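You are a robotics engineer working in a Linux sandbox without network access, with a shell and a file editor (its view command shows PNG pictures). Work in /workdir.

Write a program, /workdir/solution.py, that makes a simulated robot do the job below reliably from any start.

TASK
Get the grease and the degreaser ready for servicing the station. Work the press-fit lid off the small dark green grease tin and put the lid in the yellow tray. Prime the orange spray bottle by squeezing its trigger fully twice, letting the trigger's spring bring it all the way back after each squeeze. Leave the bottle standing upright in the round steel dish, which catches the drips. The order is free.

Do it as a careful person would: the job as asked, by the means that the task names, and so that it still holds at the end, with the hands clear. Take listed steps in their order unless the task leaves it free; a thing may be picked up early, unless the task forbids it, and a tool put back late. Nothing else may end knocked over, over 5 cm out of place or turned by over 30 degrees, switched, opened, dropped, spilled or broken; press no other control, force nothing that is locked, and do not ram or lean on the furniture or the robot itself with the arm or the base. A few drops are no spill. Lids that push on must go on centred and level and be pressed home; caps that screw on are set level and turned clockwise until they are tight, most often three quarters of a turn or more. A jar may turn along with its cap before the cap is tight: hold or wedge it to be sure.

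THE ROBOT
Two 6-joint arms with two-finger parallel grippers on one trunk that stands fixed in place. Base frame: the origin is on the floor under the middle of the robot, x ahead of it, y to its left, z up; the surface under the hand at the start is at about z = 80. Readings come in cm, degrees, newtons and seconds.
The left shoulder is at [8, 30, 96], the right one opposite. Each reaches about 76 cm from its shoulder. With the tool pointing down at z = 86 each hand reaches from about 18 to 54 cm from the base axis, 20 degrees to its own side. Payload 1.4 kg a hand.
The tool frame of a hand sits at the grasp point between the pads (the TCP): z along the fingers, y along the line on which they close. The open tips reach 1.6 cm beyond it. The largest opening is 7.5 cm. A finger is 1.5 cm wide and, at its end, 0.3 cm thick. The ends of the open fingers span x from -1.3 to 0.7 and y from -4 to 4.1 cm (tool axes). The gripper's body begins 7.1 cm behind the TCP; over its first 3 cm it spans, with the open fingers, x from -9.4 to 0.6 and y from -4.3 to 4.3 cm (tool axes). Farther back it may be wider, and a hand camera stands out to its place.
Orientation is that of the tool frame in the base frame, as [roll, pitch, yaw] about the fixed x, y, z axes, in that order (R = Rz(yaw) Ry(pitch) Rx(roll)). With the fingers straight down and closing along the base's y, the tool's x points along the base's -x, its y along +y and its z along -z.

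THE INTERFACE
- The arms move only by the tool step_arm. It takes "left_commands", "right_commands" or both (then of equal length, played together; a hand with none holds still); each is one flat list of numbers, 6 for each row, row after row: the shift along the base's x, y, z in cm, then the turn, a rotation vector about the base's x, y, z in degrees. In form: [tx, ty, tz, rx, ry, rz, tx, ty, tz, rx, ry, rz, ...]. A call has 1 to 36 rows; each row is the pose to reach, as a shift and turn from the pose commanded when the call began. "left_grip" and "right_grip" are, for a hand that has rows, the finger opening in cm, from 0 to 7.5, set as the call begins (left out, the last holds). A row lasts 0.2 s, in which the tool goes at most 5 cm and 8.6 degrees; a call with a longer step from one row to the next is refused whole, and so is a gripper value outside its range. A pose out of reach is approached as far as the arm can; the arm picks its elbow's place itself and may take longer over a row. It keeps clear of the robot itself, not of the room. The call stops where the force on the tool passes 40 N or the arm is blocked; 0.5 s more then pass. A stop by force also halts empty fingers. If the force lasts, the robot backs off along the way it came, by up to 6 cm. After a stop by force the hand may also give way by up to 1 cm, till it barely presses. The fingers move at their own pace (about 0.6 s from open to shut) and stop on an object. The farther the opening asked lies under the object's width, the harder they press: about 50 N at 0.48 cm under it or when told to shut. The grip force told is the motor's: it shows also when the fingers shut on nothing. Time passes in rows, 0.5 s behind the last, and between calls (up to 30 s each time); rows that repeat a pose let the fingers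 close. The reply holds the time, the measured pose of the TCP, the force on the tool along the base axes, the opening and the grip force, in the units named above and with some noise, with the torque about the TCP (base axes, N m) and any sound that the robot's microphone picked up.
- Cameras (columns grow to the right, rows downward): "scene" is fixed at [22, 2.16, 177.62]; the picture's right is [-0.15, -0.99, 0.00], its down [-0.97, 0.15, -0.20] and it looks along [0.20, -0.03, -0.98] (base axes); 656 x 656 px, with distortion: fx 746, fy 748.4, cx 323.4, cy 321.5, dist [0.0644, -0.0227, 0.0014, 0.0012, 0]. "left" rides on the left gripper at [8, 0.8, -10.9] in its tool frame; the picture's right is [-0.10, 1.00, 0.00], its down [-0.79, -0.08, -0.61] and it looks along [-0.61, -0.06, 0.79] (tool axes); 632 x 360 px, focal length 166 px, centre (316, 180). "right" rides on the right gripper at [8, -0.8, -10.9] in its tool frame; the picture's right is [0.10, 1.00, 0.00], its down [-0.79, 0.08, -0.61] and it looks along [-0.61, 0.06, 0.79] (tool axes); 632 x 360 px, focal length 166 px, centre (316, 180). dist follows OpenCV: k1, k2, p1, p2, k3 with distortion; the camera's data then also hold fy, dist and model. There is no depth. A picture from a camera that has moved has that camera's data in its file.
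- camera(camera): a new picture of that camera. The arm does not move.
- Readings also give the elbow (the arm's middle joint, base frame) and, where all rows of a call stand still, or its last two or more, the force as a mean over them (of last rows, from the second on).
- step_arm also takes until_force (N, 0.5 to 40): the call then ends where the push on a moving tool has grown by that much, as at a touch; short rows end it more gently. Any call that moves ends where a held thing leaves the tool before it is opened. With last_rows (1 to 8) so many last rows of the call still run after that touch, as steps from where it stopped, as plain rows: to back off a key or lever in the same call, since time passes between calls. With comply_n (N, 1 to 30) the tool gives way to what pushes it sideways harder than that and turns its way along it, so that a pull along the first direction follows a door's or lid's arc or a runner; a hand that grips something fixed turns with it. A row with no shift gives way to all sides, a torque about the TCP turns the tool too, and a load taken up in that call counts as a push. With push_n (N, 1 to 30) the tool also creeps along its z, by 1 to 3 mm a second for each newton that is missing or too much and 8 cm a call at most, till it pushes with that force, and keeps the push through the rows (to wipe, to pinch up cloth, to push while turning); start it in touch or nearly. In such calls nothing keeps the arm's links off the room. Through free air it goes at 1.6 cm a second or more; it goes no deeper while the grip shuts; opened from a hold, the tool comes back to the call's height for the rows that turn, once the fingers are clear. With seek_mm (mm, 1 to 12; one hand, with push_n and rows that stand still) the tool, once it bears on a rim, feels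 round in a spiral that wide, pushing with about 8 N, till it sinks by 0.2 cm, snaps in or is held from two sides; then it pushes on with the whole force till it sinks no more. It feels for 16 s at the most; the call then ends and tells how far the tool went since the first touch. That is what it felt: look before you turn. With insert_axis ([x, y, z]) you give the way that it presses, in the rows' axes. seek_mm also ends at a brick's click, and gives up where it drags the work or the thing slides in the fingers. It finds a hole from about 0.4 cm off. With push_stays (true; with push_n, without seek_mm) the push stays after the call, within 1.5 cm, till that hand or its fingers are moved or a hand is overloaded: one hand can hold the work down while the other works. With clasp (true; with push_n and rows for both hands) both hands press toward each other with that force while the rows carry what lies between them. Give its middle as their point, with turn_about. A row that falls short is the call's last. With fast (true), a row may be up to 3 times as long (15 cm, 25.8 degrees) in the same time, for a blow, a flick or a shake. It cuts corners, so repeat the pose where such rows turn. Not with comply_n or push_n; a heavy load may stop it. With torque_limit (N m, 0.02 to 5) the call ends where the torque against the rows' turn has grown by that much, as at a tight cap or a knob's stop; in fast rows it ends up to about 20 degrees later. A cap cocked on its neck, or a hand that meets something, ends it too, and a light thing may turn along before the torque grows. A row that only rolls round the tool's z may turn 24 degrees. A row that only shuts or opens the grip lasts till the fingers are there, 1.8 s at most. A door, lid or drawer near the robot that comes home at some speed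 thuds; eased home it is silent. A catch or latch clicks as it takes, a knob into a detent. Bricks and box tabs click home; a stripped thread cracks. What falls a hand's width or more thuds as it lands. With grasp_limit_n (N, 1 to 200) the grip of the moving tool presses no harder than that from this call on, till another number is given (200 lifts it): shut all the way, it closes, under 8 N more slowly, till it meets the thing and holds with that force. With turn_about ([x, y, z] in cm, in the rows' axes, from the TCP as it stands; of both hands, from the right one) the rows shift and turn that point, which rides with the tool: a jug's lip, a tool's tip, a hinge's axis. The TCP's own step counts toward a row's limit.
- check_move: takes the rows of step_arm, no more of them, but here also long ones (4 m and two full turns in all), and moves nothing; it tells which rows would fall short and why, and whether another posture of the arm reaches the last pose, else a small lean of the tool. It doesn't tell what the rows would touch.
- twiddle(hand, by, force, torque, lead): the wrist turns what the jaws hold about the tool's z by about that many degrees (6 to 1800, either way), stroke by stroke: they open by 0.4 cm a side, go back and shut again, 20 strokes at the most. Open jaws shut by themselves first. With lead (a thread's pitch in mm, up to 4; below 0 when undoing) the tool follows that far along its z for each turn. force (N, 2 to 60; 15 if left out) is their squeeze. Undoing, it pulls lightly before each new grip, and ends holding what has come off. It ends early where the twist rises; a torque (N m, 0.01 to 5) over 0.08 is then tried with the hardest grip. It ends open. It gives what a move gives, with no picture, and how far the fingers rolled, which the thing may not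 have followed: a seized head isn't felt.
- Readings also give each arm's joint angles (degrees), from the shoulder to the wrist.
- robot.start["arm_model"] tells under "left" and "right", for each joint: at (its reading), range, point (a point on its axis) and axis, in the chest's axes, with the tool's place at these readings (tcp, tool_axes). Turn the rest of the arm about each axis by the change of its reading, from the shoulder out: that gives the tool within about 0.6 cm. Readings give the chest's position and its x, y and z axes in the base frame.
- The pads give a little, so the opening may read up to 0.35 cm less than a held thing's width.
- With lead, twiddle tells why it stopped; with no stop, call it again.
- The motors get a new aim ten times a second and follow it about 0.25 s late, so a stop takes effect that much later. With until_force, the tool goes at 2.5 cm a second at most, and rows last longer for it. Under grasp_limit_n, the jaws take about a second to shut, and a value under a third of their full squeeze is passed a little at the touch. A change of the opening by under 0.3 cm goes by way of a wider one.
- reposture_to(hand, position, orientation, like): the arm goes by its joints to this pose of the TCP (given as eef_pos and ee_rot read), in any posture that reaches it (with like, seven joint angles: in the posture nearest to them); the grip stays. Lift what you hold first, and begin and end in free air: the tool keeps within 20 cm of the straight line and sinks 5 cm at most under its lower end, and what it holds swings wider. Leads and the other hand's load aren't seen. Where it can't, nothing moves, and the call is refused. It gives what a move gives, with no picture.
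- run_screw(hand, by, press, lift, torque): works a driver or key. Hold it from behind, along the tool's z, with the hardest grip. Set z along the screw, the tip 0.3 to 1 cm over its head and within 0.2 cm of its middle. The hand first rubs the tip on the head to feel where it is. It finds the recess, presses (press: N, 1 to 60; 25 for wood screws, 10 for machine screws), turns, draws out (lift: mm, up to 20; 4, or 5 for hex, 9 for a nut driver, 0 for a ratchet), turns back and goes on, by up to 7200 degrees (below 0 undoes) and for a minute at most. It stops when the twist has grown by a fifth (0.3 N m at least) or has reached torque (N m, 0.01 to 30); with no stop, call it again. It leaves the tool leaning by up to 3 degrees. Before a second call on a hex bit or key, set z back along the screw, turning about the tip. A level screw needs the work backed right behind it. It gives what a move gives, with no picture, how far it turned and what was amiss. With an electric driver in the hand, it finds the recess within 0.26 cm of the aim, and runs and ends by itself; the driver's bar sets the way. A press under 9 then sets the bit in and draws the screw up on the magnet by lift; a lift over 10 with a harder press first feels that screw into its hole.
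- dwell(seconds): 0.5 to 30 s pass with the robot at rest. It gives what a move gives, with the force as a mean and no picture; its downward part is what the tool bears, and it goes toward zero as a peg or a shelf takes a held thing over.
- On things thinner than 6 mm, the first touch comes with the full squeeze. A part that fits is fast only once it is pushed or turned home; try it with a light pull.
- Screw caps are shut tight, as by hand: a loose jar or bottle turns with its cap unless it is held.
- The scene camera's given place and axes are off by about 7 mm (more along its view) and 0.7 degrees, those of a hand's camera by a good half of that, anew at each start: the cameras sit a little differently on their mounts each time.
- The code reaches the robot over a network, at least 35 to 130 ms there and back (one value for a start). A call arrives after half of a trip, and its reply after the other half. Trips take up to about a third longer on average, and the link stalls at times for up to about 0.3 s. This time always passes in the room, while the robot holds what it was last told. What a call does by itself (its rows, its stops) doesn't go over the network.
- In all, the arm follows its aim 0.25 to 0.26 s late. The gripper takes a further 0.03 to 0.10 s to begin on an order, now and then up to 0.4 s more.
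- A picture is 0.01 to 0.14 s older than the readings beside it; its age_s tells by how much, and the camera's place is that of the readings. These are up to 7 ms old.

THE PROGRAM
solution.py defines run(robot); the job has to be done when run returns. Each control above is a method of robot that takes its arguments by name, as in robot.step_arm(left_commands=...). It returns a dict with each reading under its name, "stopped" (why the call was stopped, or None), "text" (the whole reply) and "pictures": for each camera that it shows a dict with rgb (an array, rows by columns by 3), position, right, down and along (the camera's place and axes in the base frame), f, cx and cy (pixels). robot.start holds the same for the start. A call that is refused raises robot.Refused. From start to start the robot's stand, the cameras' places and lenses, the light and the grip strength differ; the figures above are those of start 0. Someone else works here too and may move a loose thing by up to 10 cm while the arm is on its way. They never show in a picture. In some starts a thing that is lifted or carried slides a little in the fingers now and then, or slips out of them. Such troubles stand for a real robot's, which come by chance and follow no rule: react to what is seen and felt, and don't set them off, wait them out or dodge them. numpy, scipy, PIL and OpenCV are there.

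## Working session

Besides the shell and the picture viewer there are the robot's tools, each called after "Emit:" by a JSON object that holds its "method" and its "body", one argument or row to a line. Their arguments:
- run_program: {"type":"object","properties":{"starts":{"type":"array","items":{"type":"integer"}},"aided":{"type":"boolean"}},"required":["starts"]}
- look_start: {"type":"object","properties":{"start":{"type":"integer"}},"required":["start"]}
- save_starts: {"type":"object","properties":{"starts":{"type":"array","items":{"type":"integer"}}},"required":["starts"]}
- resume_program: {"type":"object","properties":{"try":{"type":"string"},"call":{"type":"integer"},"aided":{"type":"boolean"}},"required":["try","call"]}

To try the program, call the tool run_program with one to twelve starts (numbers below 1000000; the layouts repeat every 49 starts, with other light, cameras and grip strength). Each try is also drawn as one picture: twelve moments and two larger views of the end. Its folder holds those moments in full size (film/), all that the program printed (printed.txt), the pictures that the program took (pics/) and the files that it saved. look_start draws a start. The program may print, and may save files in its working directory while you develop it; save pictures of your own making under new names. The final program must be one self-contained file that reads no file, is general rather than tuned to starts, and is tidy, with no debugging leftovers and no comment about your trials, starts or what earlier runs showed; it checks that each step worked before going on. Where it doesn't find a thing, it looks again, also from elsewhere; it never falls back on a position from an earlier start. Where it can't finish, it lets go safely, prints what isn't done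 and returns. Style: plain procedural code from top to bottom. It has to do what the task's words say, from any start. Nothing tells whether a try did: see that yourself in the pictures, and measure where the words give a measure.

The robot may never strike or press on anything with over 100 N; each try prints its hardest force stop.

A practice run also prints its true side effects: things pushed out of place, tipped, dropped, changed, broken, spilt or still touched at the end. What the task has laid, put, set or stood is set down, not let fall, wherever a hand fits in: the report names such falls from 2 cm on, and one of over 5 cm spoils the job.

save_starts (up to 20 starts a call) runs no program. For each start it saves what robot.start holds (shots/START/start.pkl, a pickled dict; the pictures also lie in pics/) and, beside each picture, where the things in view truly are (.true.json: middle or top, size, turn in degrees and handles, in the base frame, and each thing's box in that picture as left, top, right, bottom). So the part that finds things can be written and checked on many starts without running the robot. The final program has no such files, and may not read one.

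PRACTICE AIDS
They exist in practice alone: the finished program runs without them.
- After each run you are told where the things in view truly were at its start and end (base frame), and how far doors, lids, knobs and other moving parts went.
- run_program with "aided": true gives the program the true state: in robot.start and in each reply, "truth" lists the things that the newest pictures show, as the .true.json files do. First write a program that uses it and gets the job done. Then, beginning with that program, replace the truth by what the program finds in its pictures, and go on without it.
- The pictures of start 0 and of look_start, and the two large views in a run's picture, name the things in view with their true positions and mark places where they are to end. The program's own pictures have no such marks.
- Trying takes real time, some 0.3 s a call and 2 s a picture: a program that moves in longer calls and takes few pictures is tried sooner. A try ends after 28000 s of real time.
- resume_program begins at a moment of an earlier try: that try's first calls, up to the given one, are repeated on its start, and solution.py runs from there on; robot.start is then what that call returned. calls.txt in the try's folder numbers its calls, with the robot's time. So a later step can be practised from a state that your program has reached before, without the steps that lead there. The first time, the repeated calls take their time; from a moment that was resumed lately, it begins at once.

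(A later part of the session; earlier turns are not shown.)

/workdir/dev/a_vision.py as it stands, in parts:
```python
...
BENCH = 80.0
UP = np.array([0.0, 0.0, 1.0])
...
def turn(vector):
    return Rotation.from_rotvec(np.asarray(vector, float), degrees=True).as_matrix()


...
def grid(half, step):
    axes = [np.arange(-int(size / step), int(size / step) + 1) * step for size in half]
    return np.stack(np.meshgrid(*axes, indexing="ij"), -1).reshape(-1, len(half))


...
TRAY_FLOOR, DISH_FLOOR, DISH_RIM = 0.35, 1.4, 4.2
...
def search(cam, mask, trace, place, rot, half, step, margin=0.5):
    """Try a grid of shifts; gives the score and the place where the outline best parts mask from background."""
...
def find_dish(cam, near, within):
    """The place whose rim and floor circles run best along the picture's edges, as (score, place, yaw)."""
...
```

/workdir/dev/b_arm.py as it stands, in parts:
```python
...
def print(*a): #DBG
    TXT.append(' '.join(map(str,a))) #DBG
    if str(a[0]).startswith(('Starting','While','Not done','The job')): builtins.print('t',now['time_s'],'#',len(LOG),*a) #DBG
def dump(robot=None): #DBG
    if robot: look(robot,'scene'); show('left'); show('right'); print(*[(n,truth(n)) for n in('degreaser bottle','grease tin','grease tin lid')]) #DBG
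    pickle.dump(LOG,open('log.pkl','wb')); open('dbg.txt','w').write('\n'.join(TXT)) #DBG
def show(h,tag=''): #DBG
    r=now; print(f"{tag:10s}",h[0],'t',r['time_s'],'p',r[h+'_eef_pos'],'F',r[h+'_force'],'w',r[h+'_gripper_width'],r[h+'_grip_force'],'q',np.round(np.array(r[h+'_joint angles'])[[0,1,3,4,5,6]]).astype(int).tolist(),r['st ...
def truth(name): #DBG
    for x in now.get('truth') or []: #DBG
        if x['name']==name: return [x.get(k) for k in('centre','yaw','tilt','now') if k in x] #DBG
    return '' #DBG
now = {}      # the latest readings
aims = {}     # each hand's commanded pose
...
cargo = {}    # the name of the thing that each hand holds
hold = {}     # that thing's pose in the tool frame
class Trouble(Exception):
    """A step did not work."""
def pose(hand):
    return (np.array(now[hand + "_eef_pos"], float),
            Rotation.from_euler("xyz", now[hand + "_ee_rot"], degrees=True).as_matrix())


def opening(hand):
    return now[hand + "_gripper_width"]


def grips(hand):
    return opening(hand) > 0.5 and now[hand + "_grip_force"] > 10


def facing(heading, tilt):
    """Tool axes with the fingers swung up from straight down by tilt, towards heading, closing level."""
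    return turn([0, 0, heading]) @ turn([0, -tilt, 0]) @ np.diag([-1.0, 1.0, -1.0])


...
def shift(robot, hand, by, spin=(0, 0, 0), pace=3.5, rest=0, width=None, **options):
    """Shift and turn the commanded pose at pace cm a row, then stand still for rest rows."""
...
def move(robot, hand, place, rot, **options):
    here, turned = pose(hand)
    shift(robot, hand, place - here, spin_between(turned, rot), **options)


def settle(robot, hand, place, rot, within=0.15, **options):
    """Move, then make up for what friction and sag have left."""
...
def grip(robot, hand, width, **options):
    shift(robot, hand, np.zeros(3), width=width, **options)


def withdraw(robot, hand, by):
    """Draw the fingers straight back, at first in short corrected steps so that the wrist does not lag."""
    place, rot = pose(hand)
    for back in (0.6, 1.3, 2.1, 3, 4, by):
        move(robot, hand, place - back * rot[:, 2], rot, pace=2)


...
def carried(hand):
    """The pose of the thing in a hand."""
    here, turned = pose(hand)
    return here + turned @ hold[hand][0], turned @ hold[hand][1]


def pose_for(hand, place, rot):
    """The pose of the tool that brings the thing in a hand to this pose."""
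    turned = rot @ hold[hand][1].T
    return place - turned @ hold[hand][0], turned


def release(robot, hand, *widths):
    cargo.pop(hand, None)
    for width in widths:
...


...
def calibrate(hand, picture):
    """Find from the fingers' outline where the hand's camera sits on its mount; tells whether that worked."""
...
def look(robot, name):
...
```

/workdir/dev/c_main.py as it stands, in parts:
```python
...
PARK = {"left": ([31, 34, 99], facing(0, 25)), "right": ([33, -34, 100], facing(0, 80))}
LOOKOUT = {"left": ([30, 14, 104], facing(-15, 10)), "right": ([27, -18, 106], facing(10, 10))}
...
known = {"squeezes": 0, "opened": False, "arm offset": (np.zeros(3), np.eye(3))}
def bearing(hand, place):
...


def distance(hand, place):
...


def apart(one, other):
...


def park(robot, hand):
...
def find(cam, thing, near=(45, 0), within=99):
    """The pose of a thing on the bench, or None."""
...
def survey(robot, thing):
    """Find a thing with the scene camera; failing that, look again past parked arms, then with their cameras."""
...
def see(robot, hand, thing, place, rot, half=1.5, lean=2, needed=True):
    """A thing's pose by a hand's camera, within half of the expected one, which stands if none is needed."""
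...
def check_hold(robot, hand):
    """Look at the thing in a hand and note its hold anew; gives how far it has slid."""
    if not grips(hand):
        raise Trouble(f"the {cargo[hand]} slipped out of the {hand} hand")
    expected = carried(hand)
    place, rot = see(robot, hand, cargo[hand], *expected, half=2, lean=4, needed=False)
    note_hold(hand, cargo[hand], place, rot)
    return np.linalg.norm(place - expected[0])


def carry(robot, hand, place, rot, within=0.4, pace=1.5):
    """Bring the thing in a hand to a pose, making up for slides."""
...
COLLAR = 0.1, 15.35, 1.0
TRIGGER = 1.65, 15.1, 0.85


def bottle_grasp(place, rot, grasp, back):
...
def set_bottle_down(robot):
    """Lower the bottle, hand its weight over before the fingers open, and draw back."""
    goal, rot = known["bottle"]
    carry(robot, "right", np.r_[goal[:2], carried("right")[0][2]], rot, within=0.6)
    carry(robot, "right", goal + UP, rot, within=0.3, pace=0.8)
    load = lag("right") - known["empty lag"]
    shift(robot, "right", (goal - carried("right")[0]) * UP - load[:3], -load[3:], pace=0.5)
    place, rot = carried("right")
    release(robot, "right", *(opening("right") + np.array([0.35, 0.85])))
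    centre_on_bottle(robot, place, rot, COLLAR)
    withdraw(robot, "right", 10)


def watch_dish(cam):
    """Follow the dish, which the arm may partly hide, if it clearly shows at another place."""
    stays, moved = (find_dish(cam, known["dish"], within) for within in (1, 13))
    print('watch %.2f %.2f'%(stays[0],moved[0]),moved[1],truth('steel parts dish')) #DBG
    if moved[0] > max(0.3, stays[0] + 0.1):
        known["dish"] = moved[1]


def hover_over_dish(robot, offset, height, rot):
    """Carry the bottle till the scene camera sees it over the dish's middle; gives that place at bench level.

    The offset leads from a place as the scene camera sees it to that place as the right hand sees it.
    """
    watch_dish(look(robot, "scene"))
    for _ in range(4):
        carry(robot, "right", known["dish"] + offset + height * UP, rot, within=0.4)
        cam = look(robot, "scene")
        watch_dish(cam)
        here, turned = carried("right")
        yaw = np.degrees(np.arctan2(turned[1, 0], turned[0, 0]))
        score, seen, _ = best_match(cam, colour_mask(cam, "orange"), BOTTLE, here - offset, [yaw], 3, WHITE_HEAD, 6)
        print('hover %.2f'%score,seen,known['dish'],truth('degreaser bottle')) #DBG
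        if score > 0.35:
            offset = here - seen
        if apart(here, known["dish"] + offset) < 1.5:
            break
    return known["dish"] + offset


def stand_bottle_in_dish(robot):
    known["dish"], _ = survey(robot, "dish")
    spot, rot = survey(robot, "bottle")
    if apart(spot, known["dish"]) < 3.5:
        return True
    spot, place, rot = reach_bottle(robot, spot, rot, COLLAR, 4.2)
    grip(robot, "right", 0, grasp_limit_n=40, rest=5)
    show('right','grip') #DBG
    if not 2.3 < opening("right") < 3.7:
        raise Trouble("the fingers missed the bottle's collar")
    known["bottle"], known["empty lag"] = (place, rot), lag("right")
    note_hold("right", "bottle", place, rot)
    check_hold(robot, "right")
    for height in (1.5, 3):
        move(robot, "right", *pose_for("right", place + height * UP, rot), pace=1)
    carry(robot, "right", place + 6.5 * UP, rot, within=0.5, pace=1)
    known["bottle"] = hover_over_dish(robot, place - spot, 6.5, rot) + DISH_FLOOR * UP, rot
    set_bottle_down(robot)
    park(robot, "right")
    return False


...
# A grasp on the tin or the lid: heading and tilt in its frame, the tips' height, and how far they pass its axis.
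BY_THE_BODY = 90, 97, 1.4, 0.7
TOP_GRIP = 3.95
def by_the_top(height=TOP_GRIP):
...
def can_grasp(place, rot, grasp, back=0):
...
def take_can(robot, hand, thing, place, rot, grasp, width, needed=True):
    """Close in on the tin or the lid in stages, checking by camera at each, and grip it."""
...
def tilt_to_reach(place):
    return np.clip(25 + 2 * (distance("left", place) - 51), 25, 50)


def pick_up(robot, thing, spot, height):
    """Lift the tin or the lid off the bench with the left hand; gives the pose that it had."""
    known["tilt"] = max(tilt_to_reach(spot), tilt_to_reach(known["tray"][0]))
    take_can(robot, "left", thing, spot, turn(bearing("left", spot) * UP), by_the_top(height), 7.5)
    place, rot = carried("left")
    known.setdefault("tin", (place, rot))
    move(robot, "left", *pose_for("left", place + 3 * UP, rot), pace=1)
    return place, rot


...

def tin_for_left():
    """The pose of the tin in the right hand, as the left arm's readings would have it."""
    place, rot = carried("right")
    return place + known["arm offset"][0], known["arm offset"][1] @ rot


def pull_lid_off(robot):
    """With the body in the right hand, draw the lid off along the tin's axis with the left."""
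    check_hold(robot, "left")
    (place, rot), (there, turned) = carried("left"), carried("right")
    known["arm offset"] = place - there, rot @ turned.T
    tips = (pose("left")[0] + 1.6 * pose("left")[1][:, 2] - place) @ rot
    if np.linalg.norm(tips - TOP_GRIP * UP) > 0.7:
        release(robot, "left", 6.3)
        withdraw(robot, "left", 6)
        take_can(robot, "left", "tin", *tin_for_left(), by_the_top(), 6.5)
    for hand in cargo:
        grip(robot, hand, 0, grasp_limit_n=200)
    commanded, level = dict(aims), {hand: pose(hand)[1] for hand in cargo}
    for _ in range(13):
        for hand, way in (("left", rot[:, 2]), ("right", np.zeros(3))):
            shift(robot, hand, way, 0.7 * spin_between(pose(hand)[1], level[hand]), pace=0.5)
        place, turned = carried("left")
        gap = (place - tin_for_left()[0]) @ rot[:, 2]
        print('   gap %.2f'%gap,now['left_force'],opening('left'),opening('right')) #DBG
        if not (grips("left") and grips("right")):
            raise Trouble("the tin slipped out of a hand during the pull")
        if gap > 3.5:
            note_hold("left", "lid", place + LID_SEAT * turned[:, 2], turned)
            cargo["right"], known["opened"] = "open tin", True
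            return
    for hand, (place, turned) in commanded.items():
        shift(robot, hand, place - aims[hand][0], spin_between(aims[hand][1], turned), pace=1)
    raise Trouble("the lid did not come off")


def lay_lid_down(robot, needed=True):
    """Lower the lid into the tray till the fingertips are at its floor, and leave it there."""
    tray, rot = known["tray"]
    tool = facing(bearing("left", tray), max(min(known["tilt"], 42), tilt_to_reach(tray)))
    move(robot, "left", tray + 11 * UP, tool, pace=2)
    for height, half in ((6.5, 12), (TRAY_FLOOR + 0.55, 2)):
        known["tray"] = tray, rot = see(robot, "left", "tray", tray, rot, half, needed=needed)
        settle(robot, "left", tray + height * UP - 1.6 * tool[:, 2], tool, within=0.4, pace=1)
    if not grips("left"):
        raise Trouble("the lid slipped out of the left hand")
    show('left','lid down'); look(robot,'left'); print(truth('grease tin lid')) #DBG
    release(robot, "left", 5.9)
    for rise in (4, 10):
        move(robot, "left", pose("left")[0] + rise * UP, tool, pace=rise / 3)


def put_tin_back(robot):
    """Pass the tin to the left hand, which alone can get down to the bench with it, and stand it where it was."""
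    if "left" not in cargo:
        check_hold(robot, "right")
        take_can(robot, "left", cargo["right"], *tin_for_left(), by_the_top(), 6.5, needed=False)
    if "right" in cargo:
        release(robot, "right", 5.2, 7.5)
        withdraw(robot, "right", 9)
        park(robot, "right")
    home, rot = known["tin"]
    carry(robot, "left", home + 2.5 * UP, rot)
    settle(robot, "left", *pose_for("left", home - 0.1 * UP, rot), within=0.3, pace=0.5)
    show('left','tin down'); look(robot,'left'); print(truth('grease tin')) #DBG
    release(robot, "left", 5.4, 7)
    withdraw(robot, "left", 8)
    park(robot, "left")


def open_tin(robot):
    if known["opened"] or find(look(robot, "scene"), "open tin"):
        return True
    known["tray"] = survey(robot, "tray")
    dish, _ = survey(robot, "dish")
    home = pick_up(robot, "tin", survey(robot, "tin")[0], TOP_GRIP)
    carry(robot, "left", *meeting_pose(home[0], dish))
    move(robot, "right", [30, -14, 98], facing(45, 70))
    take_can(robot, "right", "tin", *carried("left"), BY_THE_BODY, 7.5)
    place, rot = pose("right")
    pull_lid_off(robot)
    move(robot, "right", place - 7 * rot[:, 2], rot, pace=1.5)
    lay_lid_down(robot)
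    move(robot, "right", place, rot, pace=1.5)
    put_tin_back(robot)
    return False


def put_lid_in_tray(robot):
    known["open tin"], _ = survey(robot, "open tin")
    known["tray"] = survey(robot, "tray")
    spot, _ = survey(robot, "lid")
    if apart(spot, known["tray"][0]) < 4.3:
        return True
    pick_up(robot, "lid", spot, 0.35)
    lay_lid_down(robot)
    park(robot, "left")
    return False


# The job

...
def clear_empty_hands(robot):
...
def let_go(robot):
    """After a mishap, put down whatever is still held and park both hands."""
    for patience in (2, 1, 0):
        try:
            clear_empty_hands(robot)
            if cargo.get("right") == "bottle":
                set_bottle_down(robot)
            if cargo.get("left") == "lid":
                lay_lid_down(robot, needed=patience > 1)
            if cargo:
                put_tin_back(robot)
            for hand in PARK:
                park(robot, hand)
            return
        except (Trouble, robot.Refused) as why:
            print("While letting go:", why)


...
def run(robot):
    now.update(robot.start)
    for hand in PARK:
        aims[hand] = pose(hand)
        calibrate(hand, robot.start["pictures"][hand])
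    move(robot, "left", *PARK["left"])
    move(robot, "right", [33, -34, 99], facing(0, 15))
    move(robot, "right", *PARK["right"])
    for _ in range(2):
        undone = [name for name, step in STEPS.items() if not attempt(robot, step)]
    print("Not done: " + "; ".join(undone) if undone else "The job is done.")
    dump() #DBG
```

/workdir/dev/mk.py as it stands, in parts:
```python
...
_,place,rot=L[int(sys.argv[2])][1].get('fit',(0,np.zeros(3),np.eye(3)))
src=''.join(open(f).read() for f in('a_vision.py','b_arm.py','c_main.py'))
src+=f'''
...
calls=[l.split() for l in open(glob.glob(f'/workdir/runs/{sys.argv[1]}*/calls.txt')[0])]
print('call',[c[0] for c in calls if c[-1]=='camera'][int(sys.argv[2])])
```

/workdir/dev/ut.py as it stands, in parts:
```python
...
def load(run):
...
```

```bash
cd /workdir/dev; cp c_main.py c_main_020.py; cat > sub.py <<'EOF'
def sub(path,pairs):
    s=open(path).read()
    for a,b in pairs:
        if type(a) is tuple:
            i=s.index(a[0]); j=s.index(a[1],i) if a[1] else len(s); s=s[:i]+b+s[j:]
        else:
            assert s.count(a)==1,(path,s.count(a),a)
            s=s.replace(a,b)
    open(path,'w').write(s)
EOF
python3 - <<'EOF'
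from sub import sub
sub('c_main.py',[
(('def hover_over_dish(','def stand_bottle_in_dish'),'''def hover_over_dish(robot, offset, rot):
    """Carry the bottle over the dish, checking that the dish stays put; gives the place on its floor to stand it.

    The offset leads from a place as the scene camera sees it to that place as the right hand sees it.
    """
    lead = 0.7 * pose("right")[1][:, 2] - 0.7 * rot[:, 0]  # letting go and squeezing draw the bottle back by this
    for _ in range(3):
        goal = known["dish"] + offset + lead * [1, 1, 0]
        carry(robot, "right", goal + CARRY_HEIGHT * UP, rot, within=0.5)
        if not dish_has_moved(robot):
            break
    return goal + DISH_FLOOR * UP


'''),
(('def watch_dish(','def hover_over_dish'),'''def dish_has_moved(robot):
    """Look for the dish, which the arm may partly hide, and follow it if it clearly shows at another place."""
    cam = look(robot, "scene")
    stays, moved = (find_dish(cam, known["dish"], within) for within in (1, 13))
    print('watch %.2f %.2f'%(stays[0],moved[0]),moved[1],truth('steel parts dish')) #DBG
    if moved[0] < max(0.3, stays[0] + 0.1):
        return False
    known["dish"] = moved[1]
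    return True


'''),
('''TRIGGER = 1.65, 15.1, 0.85
''','''TRIGGER = 1.65, 15.1, 0.85
CARRY_HEIGHT = 6.5
'''),
('''    carry(robot, "right", place + 6.5 * UP, rot, within=0.5, pace=1)
    known["bottle"] = hover_over_dish(robot, place - spot, 6.5, rot) + DISH_FLOOR * UP, rot
''','''    carry(robot, "right", place + CARRY_HEIGHT * UP, rot, within=0.5, pace=1)
    dish_has_moved(robot)
    known["bottle"] = hover_over_dish(robot, place - spot, rot), rot
'''),
('''    carry(robot, "right", goal + UP, rot, within=0.3, pace=0.8)
''','''    move(robot, "right", *pose_for("right", goal + 2.5 * UP, rot), pace=0.8)
    carry(robot, "right", goal + UP, rot, within=0.3, pace=0.5)
'''),
('BY_THE_BODY = 90, 97, 1.4, 0.7','BY_THE_BODY = 90, 87, 1.15, 0.55'),
('25 + 2 * (distance("left", place) - 51), 25, 50','20 + 2.2 * (distance("left", place) - 51), 20, 50'),
(('def pick_up(','def tin_for_left'),'''def pick_up(robot, thing, spot, heading, height=TOP_GRIP):
    """Lift the tin or the lid just off the bench with the left hand."""
    known["tilt"] = tilt_to_reach(spot)
    take_can(robot, "left", thing, spot, turn(heading * UP), by_the_top(height), 7.5)
    known["left home"] = place, rot = carried("left")
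    move(robot, "left", *pose_for("left", place + 1.5 * UP, rot), pace=0.8)


def meeting_pose(home, rot, dish):
    """A pose low over the bench that both arms reach, leaning so that the right camera clears the bench."""
    def cost(place):
        excess = [distance("left", place) - 50.5, distance("right", place) - 64, 27 - (place - dish)[1]]
        return np.linalg.norm(place - home) + 5 * np.maximum(excess, 0).sum()

    place = min(home + grid((14, 14, 0), 1), key=cost)
    return place + 2.6 * UP, rot @ turn([-26, 0, 0]) @ turn([0, min(known["tilt"] - 32, 0), 0])


'''),
('max(min(known["tilt"], 42), tilt_to_reach(tray))','max(min(known["tilt"], 42), tilt_to_reach(tray))'),
(('def put_tin_back(','def put_lid_in_tray'),'''def put_tin_back(robot):
    """Stand the tin that the left hand holds at its home."""
    home, rot = known["left home"]
    carry(robot, "left", home + 1.5 * UP, rot, pace=1)
    settle(robot, "left", *pose_for("left", home - 0.1 * UP, rot), within=0.3, pace=0.5)
    show('left','tin down'); look(robot,'left'); print(truth('grease tin')) #DBG
    release(robot, "left", 5.4, 7)
    withdraw(robot, "left", 8)
    park(robot, "left")


def rock_tin_upright(robot):
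    """Set the tin that the right hand holds on its rim at its home, and let it swivel upright in a light grip."""
    home, rot = known["right home"]
    leaning = rot @ turn([-30, 0, 0])
    on_rim = home + 2.25 * (rot - leaning)[:, 1]
    check_hold(robot, "right")
    carry(robot, "right", on_rim + 1.2 * UP, leaning, pace=1)
    settle(robot, "right", *pose_for("right", on_rim, leaning), within=0.2, pace=0.5)
    show('right','on rim'); look(robot,'right'); print(truth('grease tin')) #DBG
    tips = (np.array([0, 0, 1.6]) - hold["right"][0]) @ hold["right"][1]
    grip(robot, "right", 0, grasp_limit_n=3)
    tool = rot @ facing(90, 52)
    move(robot, "right", home + rot @ tips - 1.6 * tool[:, 2], tool, pace=0.3)
    show('right','upright'); look(robot,'right'); print(truth('grease tin')) #DBG
    release(robot, "right", 5.2, 7)
    withdraw(robot, "right", 9)
    park(robot, "right")


def open_tin(robot):
    if known["opened"] or find(look(robot, "scene"), "open tin"):
        return True
    known["tray"] = survey(robot, "tray")
    dish, _ = survey(robot, "dish")
    spot, _ = survey(robot, "tin")
    known.setdefault("tin's spot", spot)
    heading = (bearing("left", spot) + bearing("right", spot) - 90) / 2
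    move(robot, "right", [30, -14, 98], facing(45, 70))
    settle(robot, "right", *can_grasp(spot, turn(heading * UP), (90, 58, 1, 0), 9), within=1, pace=2.5, width=7.5)
    known["right home"] = see(robot, "right", "tin", spot, turn(heading * UP), half=3.5, lean=5)
    pick_up(robot, "tin", spot, heading)
    carry(robot, "left", *meeting_pose(*known["left home"], dish), pace=1)
    take_can(robot, "right", "tin", *carried("left"), BY_THE_BODY, 7.5)
    place, rot = pose("right")
    pull_lid_off(robot)
    show('right','popped'); look(robot,'right'); print(truth('grease tin')) #DBG
    move(robot, "right", place - 3 * rot[:, 2] * [1, 1, 0], rot, pace=1)
    lay_lid_down(robot)
    park(robot, "left")
    rock_tin_upright(robot)
    return False


'''),
('pick_up(robot, "lid", spot, 0.35)','pick_up(robot, "lid", spot, bearing("left", spot), 0.35)'),
('''            if cargo:
                put_tin_back(robot)
''','''            if len(cargo) == 2:
                release(robot, "right", 5.2)
                clear_empty_hands(robot)
            if "left" in cargo:
                put_tin_back(robot)
            if "right" in cargo:
                rock_tin_upright(robot)
'''),
])
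EOF
cat > x_tin.py <<'EOF'
def body(robot,place,rot):
    known['dish']=survey(robot,'dish')[0]
    try:
        open_tin(robot); put_lid_in_tray(robot)
    finally: dump(robot)
EOF
python3 mk.py 020_start13 37 x_tin.py
cat > short.sh <<'EOF'
# short.sh run : compact view of dbg.txt
sed -E 's/ \[\[[^]]*\], -0.0\]$//; s/stopped in row.*the commanded pose.*/STOP/; s/ q \[/ q[/; s/  +/ /g' /workdir/runs/$1*/dbg.txt | cut -c1-${2:-190}
EOF
```

```text
call 123
```

Emit:
{"method": "resume_program", "body": {
  "try": "020_start13",
  "call": 123,
  "aided": true
}}

```text
start 13: the program ran to its end; ended at 266 s after 96 calls; force stops 0; side effects: none; picture: runs/022_start13/film.png
truly, at the start (base frame, cm): grease tin middle [53.2, 4.0, 82.5], turned -90.0 degrees; degreaser bottle trigger middle [50.2, -6.1, 98.0], turned to -0.0 degrees (shut 0.0, open 20.0); degreaser bottle middle [50.2, -9.2, 91.2], turned -90.0 degrees; parts dish top [53.0, -26.0, 81.4], turned -90.0 degrees; steel parts dish middle [53.0, -26.0, 82.1], turned -90.0 degrees; reject tray middle [51.0, 18.0, 80.6], turned -90.0 degrees; grease tin lid middle [53.2, 4.0, 84.8], turned -90.0 degrees; wide-bore cylinder body middle [71.6, 30.5, 81.5], turned 82.0 degrees; wide-bore cylinder body middle [71.4, 35.4, 81.5], turned -136.0 degrees; spare end cap middle [71.5, 23.7, 80.7], turned -90.0 degrees; wide-bore cylinder body middle [71.5, 40.7, 81.5], turned 46.0 degrees; spare end cap middle [71.5, 18.7, 80.7], turned -90.0 degrees; wide-bore cylinder body middle [71.5, 45.3, 81.5], turned -99.0 degrees; narrow-bore cylinder body middle [76.6, 30.3, 81.5], turned -42.0 degrees; upper coils middle [76.5, 24.9, 81.7], slid to 0.0 (shut 0.0, open 0.8); narrow-bore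 cylinder body middle [76.5, 35.6, 81.5], turned 164.0 degrees
truly, at the end (base frame, cm): grease tin middle [53.3, 5.0, 82.5], turned -96.0 degrees; degreaser bottle trigger middle [51.0, -20.2, 99.4], turned to -0.0 degrees (shut 0.0, open 20.0); degreaser bottle middle [51.5, -23.2, 92.6], turned -81.0 degrees; steel parts dish middle [53.0, -26.0, 82.1], turned -90.0 degrees; grease tin lid middle [51.6, 18.1, 80.8], turned -63.0 degrees; reject tray middle [51.2, 18.5, 80.6], turned -90.0 degrees; wide-bore cylinder body middle [71.4, 35.4, 81.5], turned -136.0 degrees
truly, parts that move: degreaser bottle trigger turns from 0 (shut) to 20 (open) degrees: -0 at the start, -0 to -0 on the way, -0 at the end; upper coils slides from 0 (shut) to 8 (open) mm: 0 at the start, 0 to 0 on the way, 0 at the end
```

```bash
cd /workdir/dev; sh short.sh 022 | grep -v '^find'
```

```text
see#5 t 169.5 r tin [53.07 4.77 79.6 ] [ 2.63 -2.17] -41 | 0.89 d 1.1 tip [ 0.27 -6.79 7.16] w 7.5 [[53.2, 4.0, 82.5], -90.0, 0]
see#6 t 173.3 l tin [52.9 4.62 78.94] [ 4.06 -3.14] -41 | 0.91 d 1.6 tip [-3.93 0.91 11.82] w 7.51 [[53.2, 4.0, 82.5], -90.0, 0]
see#7 t 176.1 l tin [53.19 4.52 79.24] [ 4.16 -3.17] -41 | 0.92 d 0.4 tip [-2.32 -0.26 7.59] w 7.51 [[53.2, 4.0, 82.5], -90.0, 0]
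see#8 t 180.4 l tin [53.31 4.48 79.42] [ 4.19 -3.01] -41 | 0.90 d 0.2 tip [-1.04 -0.08 5.24] w 7.51 [[53.2, 4.0, 82.5], -90.0, 0]
see#9 t 184.3 l tin [53.34 4.58 79.41] [ 4.19 -3.11] -41 | 0.87 d 0.1 tip [-0.83 -0.09 5.7 ] w 7.51 [[53.2, 4.0, 82.5], -90.0, 0]
see#10 t 188.4 l tin [53.4 4.47 79.49] [ 4.17 -3. ] -41 | 0.87 d 0.2 tip [-0.16 0.02 3.73] w 7.51 [[53.2, 4.0, 82.5], -90.0, 0]
grip l t 192.1 p [53.21, 4.82, 84.71] F [-2.0, 1.9, 0.9] w 4.62 32.1 q[27, 55, 54, 50, 85, -12] 
see#11 t 192.1 l tin [53.39 4.54 79.53] [ 4.08 -3.08] -41 | 0.89 d 0.1 tip [-0.06 0.06 3.71] w 4.62 [[53.2, 4.0, 82.5], -90.0, 0]
see#12 t 197.2 l tin [50.34 6.57 81.84] [15.62 18.69] -37 | 0.88 d 0.0 tip [-0.04 0.1 3.71] w 4.62 [[50.6, 7.2, 84.5], -85.0, 26]
see#13 t 199.3 r tin [50.05 6.95 81.98] [15.63 19.56] -37 | 0.74 d 0.5 tip [ 0.64 -7.01 1.49] w 7.5 [[50.6, 7.2, 84.5], -85.0, 26]
see#14 t 204.6 r tin [50.07 6.77 82.08] [15.49 19.73] -37 | 0.74 d 0.2 tip [-0.07 -3.71 1.32] w 7.5 [[50.6, 7.2, 84.5], -85.0, 26]
see#15 t 207.9 r tin [49.97 6.54 82.15] [16.01 19.87] -37 | 0.76 d 0.3 tip [-0.05 -1.19 1.32] w 7.5 [[50.6, 7.2, 84.5], -85.0, 26]
see#16 t 210.0 r tin [50. 6.44 82.14] [15.42 19.65] -37 | 0.79 d 0.1 tip [-0.11 0.54 1.17] w 7.5 [[50.6, 7.2, 84.5], -85.0, 26]
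grip r t 213.7 p [49.74, 6.17, 83.78] F [-1.4, -0.7, 1.3] w 4.38 32.7 q[36, 41, 103, -23, 75, -8] 
see#17 t 213.7 r tin [49.84 6.43 82.16] [15.42 19.48] -37 | 0.94 d 0.2 tip [0.06 0.66 1.23] w 4.38 [[50.6, 7.3, 84.5], -85.0, 26]
see#18 t 213.7 l tin [50.21 6.69 81.94] [15.74 18.77] -38 | 0.95 d 0.1 tip [-0. 0.12 3.69] w 4.62 [[50.6, 7.3, 84.5], -85.0, 26]
note r t 219.6 p [49.52, 5.98, 83.26] F [-5.3, -3.4, 0.9] w 4.35 52.6 q[36, 41, 102, -21, 75, -8] ['heard: pop']
 gap 1.38 [3.8, -1.8, -2.7] 4.56 4.35
 gap 2.73 [-1.2, -1.7, -1.6] 4.56 4.35
 gap 4.08 [-4.9, 0.1, -2.0] 4.56 4.35
popped r t 223.6 p [49.56, 6.18, 83.3] F [3.5, 1.9, 0.6] w 4.35 52.8 q[36, 42, 103, -23, 75, -8] 
[[50.4, 7.2, 84.0], -85.0, 27]
see#20 t 226.8 l tray [51.12 18.75 78.72] [ 5.35 -0.68] -3 | 0.83 d 1.6 tip [ 0.57 0.55 10.85] w 4.56 [[51.0, 18.0, 80.6], -90.0, 0]
see#21 t 232.3 l tray [51.65 18.25 78.61] [ 5.57 -0.86] -4 | 0.71 d 0.7 tip [-1.31 0.74 6.51] w 4.56 [[51.0, 18.0, 80.6], -90.0, 0]
lid down l t 237.0 p [51.12, 18.35, 81.25] F [-3.8, 1.0, 3.5] w 4.56 53.1 q[15, 36, 98, 18, 91, 1] 
[[51.5, 18.0, 81.8], -62.0, 6]
see#23 t 242.6 r open tin [48.03 4.28 80.92] [16.97 19.63] -38 | 0.90 d 0.0 tip [0.03 0.65 1.23] w 4.35 [[48.6, 5.3, 83.2], -85.0, 27]
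see#24 t 246.3 r open tin [53.3 4.91 81.89] [20.7 20.38] -40 | 0.88 d 0.0 tip [0.04 0.63 1.22] w 4.35 [[54.0, 6.0, 84.1], -86.0, 30]
on rim r t 250.8 p [53.49, 4.88, 82.61] F [2.1, 1.9, 1.8] w 4.35 52.8 q[32, 47, 92, -15, 73, -7] 
[[54.2, 6.2, 83.3], -86.0, 29]
upright r t 253.4 p [52.78, 4.1, 81.7] F [-3.4, -1.8, 2.0] w 4.4 2.9 q[32, 47, 90, -8, 74, -8] 
[[53.3, 5.0, 82.5], -96.0, 0]
 l t 264.8 p [31.21, 34.07, 99.75] F [1.9, -0.3, 0.8] w 5.89 0.1 q[-10, -18, 117, 55, 86, -9] 
 r t 264.8 p [32.37, -34.25, 100.1] F [2.6, 1.2, 3.9] w 6.98 0.1 q[-21, -60, 165, -3, 70, -4] 
('degreaser bottle', [[51.5, -23.2, 92.6], -81.0, 0]) ('grease tin', [[53.3, 5.0, 82.5], -96.0, 0]) ('grease tin lid', [[51.6, 18.1, 80.8], -63.0, 0])
```

```bash
cd /workdir/dev; python3 - <<'EOF'
from sub import sub
sub('c_main.py',[('place - 3 * rot[:, 2] * [1, 1, 0], rot, pace=1)','place - 3 * rot[:, 2], rot, pace=1)')])
EOF
cat > x_drop.py <<'EOF'
def body(robot,place,rot):
    dish=known['dish']=survey(robot,'dish')[0]
    try:
      for extra,lean in ((0,0),(1,0),(0,5),(1.5,4),(3,0),(3,4)):
        spot,_=survey(robot,'tin')
        heading = (bearing("left", spot) + bearing("right", spot) - 90) / 2
        pick_up(robot,'tin',spot,heading)
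        known.setdefault('h0',known['left home'])
        p,r=meeting_pose(known['h0'][0],known['left home'][1],dish)
        carry(robot,'left',p+extra*UP,r@turn([-lean,0,0]),pace=1)
        a=truth('grease tin')
        try: release(robot,'left',4.95)
        except Trouble: pass
        robot.dwell(seconds=2); look(robot,'left')
        builtins.print(extra,lean,a,'->',truth('grease tin'))
        grip(robot,'left',7); withdraw(robot,'left',6); park(robot,'left')
    finally: dump(robot)
EOF
python3 mk.py 020_start13 37 x_drop.py
```

```text
call 123
```

Emit:
{"method": "resume_program", "body": {
  "try": "020_start13",
  "call": 123,
  "aided": true
}}

```text
start 13: the program ran to its end; ended at 323 s after 147 calls; force stops 0; side effects: grease tin tipped; grease tin was pushed out of place; picture: runs/023_start13/film.png
truly, at the start (base frame, cm): grease tin middle [53.2, 4.0, 82.5], turned -90.0 degrees; degreaser bottle trigger middle [50.2, -6.1, 98.0], turned to -0.0 degrees (shut 0.0, open 20.0); degreaser bottle middle [50.2, -9.2, 91.2], turned -90.0 degrees; parts dish top [53.0, -26.0, 81.4], turned -90.0 degrees; steel parts dish middle [53.0, -26.0, 82.1], turned -90.0 degrees; reject tray middle [51.0, 18.0, 80.6], turned -90.0 degrees; grease tin lid middle [53.2, 4.0, 84.8], turned -90.0 degrees; wide-bore cylinder body middle [71.6, 30.5, 81.5], turned 82.0 degrees; wide-bore cylinder body middle [71.4, 35.4, 81.5], turned -136.0 degrees; spare end cap middle [71.5, 23.7, 80.7], turned -90.0 degrees; wide-bore cylinder body middle [71.5, 40.7, 81.5], turned 46.0 degrees; spare end cap middle [71.5, 18.7, 80.7], turned -90.0 degrees; wide-bore cylinder body middle [71.5, 45.3, 81.5], turned -99.0 degrees; narrow-bore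 cylinder body middle [76.6, 30.3, 81.5], turned -42.0 degrees; upper coils middle [76.5, 24.9, 81.7], slid to 0.0 (shut 0.0, open 0.8); narrow-bore cylinder body middle [76.5, 35.6, 81.5], turned 164.0 degrees
truly, at the end (base frame, cm): grease tin middle [50.0, 0.9, 82.3], turned -4.0 degrees; degreaser bottle trigger middle [51.0, -20.2, 99.4], turned to -0.0 degrees (shut 0.0, open 20.0); degreaser bottle middle [51.5, -23.2, 92.6], turned -81.0 degrees; parts dish top [53.0, -26.0, 81.4], turned -90.0 degrees; steel parts dish middle [53.0, -26.0, 82.1], turned -90.0 degrees; reject tray middle [51.0, 18.0, 80.6], turned -90.0 degrees; grease tin lid middle [50.0, -1.4, 82.3], turned -4.0 degrees; wide-bore cylinder body middle [71.4, 35.4, 81.5], turned -136.0 degrees; wide-bore cylinder body middle [71.6, 30.5, 81.5], turned 82.0 degrees
truly, parts that move: degreaser bottle trigger turns from 0 (shut) to 20 (open) degrees: -0 at the start, -0 to -0 on the way, -0 at the end; upper coils slides from 0 (shut) to 8 (open) mm: 0 at the start, 0 to 0 on the way, 0 at the end
0 0 [[50.7, 6.1, 85.0], -85.0, 25] -> [[49.4, 3.7, 82.5], -87.0, 0]
1 0 [[50.3, 6.3, 85.6], -81.0, 28] -> [[49.9, 4.0, 82.5], -86.0, 0]
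0 5 [[50.7, 6.6, 84.8], -79.0, 31] -> [[48.6, 3.9, 82.5], -89.0, 0]
1.5 4 [[50.5, 6.6, 86.6], -82.0, 30] -> [[50.0, 0.9, 82.3], -4.0, 89]
```

```bash
cd /workdir/dev; python3 - <<'EOF'
from sub import sub
sub('b_arm.py',[
(('def grips(hand):','def facing('),''),
('''        aims[hand] = pose(hand)
        raise Trouble(f"the {hand} arm was stopped: {now['stopped']}")
    aims[hand] = aims[hand][0] + by, turn(spin) @ aims[hand][1]
''','''        aims[hand] = pose(hand)
    else:
        aims[hand] = aims[hand][0] + by, turn(spin) @ aims[hand][1]
    lost = [f"the {cargo.pop(name)} slipped out of the {name} hand" for name in list(cargo) if opening(name) < 1.2]
    if lost or now["stopped"]:
        raise Trouble(" and ".join(lost) or now["stopped"])
'''),
])
sub('c_main.py',[
('''    if not grips(hand):
        raise Trouble(f"the {cargo[hand]} slipped out of the {hand} hand")
''',''),
('''        if not (grips("left") and grips("right")):
            raise Trouble("the tin slipped out of a hand during the pull")
''',''),
('''    if not grips("left"):
        raise Trouble("the lid slipped out of the left hand")
''',''),
('place + 2.6 * UP, rot @ turn([-26, 0, 0])','place + 2.15 * UP, rot @ turn([-28, 0, 0])'),
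('''    move(robot, "left", tray + 11 * UP, tool, pace=2)
    for height, half in ((6.5, 12), (TRAY_FLOOR + 0.55, 2)):
''','''    move(robot, "left", tray + 8.5 * UP, tool, pace=2)
    for height, half in ((4, 12), (TRAY_FLOOR + 0.55, 2)):
'''),
('''    known.setdefault("tin's spot", spot)
    heading =''','''    heading ='''),
('''    known["right home"] = see(robot, "right", "tin", spot, turn(heading * UP), half=3.5, lean=5)
    pick_up(robot, "tin", spot, heading)
''','''    place, rot = see(robot, "right", "tin", spot, turn(heading * UP), half=3.5, lean=5)
    pick_up(robot, "tin", spot, heading)
    known["right home"] = place + known["tin's spot"] - spot, rot
'''),
('''    known["left home"] = place, rot = carried("left")
''','''    place, rot = carried("left")
    if thing != "lid":
        known["left home"] = place + known.setdefault("tin's spot", spot) - spot, rot
'''),
(('# The job',None),'''def return_tin(robot):
    spot, _ = survey(robot, "open tin")
    if apart(spot, known.setdefault("tin's spot", spot)) < 3:
        return True
    pick_up(robot, "open tin", spot, bearing("left", spot), 3)
    put_tin_back(robot)
    return False


# The job

# Each step, with the one that has to be done before it. The bottle goes first: it stands in the right hand's way.
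STEPS = [("stand the bottle in the dish", stand_bottle_in_dish, None),
         ("squeeze the trigger twice", prime_bottle, stand_bottle_in_dish),
         ("take the lid off the tin", open_tin, stand_bottle_in_dish),
         ("put the lid in the tray", put_lid_in_tray, open_tin),
         ("leave the tin standing in its place", return_tin, open_tin)]


def clear_empty_hands(robot):
    for hand in PARK:
        if hand not in cargo and np.linalg.norm(pose(hand)[0] - PARK[hand][0]) > 4:
            if opening(hand) > 1.2:
                release(robot, hand, min(1.3 * opening(hand), 7.5))
            withdraw(robot, hand, 9)
            park(robot, hand)


def put_down_in_place(robot):
    if cargo.get("right") == "bottle":
        set_bottle_down(robot)
    if cargo.get("left") == "lid":
        lay_lid_down(robot, needed=False)
    if len(cargo) == 2:
        del cargo["right"]
        clear_empty_hands(robot)
    if "left" in cargo:
        put_tin_back(robot)
    if "right" in cargo:
        rock_tin_upright(robot)


def put_down_here(robot):
    for hand in list(cargo):
        height = carried(hand)[0][2] - BENCH
        del cargo[hand]
        shift(robot, hand, -max(height - 0.5, 0) * UP, pace=0.5)


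def let_go(robot):
    """After a mishap, put down whatever is still held and park both hands."""
    for put_down in 3 * [put_down_in_place] + 3 * [put_down_here]:
        try:
            clear_empty_hands(robot)
            put_down(robot)
            clear_empty_hands(robot)
            return
        except (Trouble, robot.Refused) as why:
            print("While letting go:", why)


def attempt(robot, step):
    """Repeat a step till it finds, on a fresh look, that its work is done."""
    for _ in range(5):
        try:
            if step(robot):
                return True
        except (Trouble, robot.Refused) as why:
            print("Starting a step anew:", why)
            dump(robot) #DBG
            let_go(robot)
    return False


def get_ready(robot):
    """Calibrate the hands' cameras, against another background if need be, and park the hands."""
    for hand in PARK:
        if not calibrate(hand, robot.camera(camera=hand)["pictures"][hand]):
            settle(robot, hand, *LOOKOUT[hand], within=1, width=7.5)
            calibrate(hand, robot.camera(camera=hand)["pictures"][hand])
    move(robot, "left", *PARK["left"])
    move(robot, "right", [33, -34, 99], facing(0, 15))
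    move(robot, "right", *PARK["right"])
    return True


def run(robot):
    now.update(robot.start)
    aims.update({hand: pose(hand) for hand in PARK})
    done = set()
    if attempt(robot, get_ready):
        for _ in range(2):  # the second round checks that everything still holds
            done = {None}
            for _, step, earlier in STEPS:
                if earlier in done and attempt(robot, step):
                    done.add(step)
    undone = [name for name, step, _ in STEPS if step not in done]
    print("Not done: " + "; ".join(undone) if undone else "The job is done.")
    dump() #DBG
'''),
('''    home, rot = known["right home"]
    leaning''','''    home, rot = known["right home"]
    leaning'''),
('''    grip(robot, "right", 0, grasp_limit_n=3)
''','''    grip(robot, "right", 0, grasp_limit_n=3)
'''),
])
sub('mk.py',[("if c[-1]=='camera'][int(sys.argv[2])])","if c[-1]=='camera'][int(sys.argv[2])+(2 if calls[0][-1]=='camera' else 0)])")])
EOF
grep -n 'grips' *.py | grep -v '_0[12]\|_v1\|^e[0-9]'; cat a_vision.py b_arm.py c_main.py > ../solution.py; python3 -c "exec(open('../solution.py').read())"
cat > t_sum.py <<'EOF'
from ut import *; import sys,glob,re
def tr(r,n):
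    for x in r.get('truth') or []:
        if x['name']==n: return x
for d in sorted(glob.glob(f'/workdir/runs/{sys.argv[1]}_*'),key=lambda s:int(s.split('start')[1])):
    T=open(d+'/dbg.txt').read().split('\n'); out=[]
    L=pickle.load(open(d+'/log.pkl','rb'))
    trig=[tr(l[2],'degreaser bottle trigger') for l in L if l[0]=='right']
    seq=[round(t['now']) for t in trig if t and 'now' in t]; seq=[a for a,b in zip(seq,[None]+seq) if a!=b]
    sq=[re.search(r' w ([0-9.]+)',t).group(1)+('c' if 'click' in t else '') for t in T if t.startswith('squeeze')]
    gr=[t.split()[1]+re.search(r' w ([0-9.]+)',t).group(1) for t in T if t.startswith('grip')]
    gaps=[t.split()[1] for t in T if t.startswith('   gap')]
    tin=[tr(l[2],'grease tin') for l in L if l[0]=='right' and tr(l[2],'grease tin') and tr(l[2],'grease tin').get('tilt',0)>15]
    zs=[t['centre'][2]-80-2.5*np.cos(np.radians(t['tilt']))-2.25*np.sin(np.radians(t['tilt'])) for t in tin]
    lens=min([l[1]['position'][2]-80 for l in L if l[0]=='right'])
    up=[T[i+1] for i,t in enumerate(T) if t.startswith('upright')]; ld=[T[i+1] for i,t in enumerate(T) if t.startswith('lid down')]
    low=min([float(t.split('| ')[1].split()[0]) for t in T if t.startswith('see')])
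    print(d.split('/')[-1],'trig',seq,*sq,'|',*gr,'| pull',len(gaps),'| gap %.1f..%.1f lean %d..%d'%(min(zs),max(zs),min(t['tilt'] for t in tin),max(t['tilt'] for t in tin)) if tin else '','lens %.1f'%lens,'| up',*[u.split(']')[0].split(',')[-1]+u.split(',')[-1][:-1] for u in up],'| lid',*[u.split(']')[0].split(',')[-1]+u.split(',')[-1][:-1] for u in ld],'| low %.2f'%low,'reach',sum('out of reach' in t for t in T))
EOF
```

```text
(no output)
```

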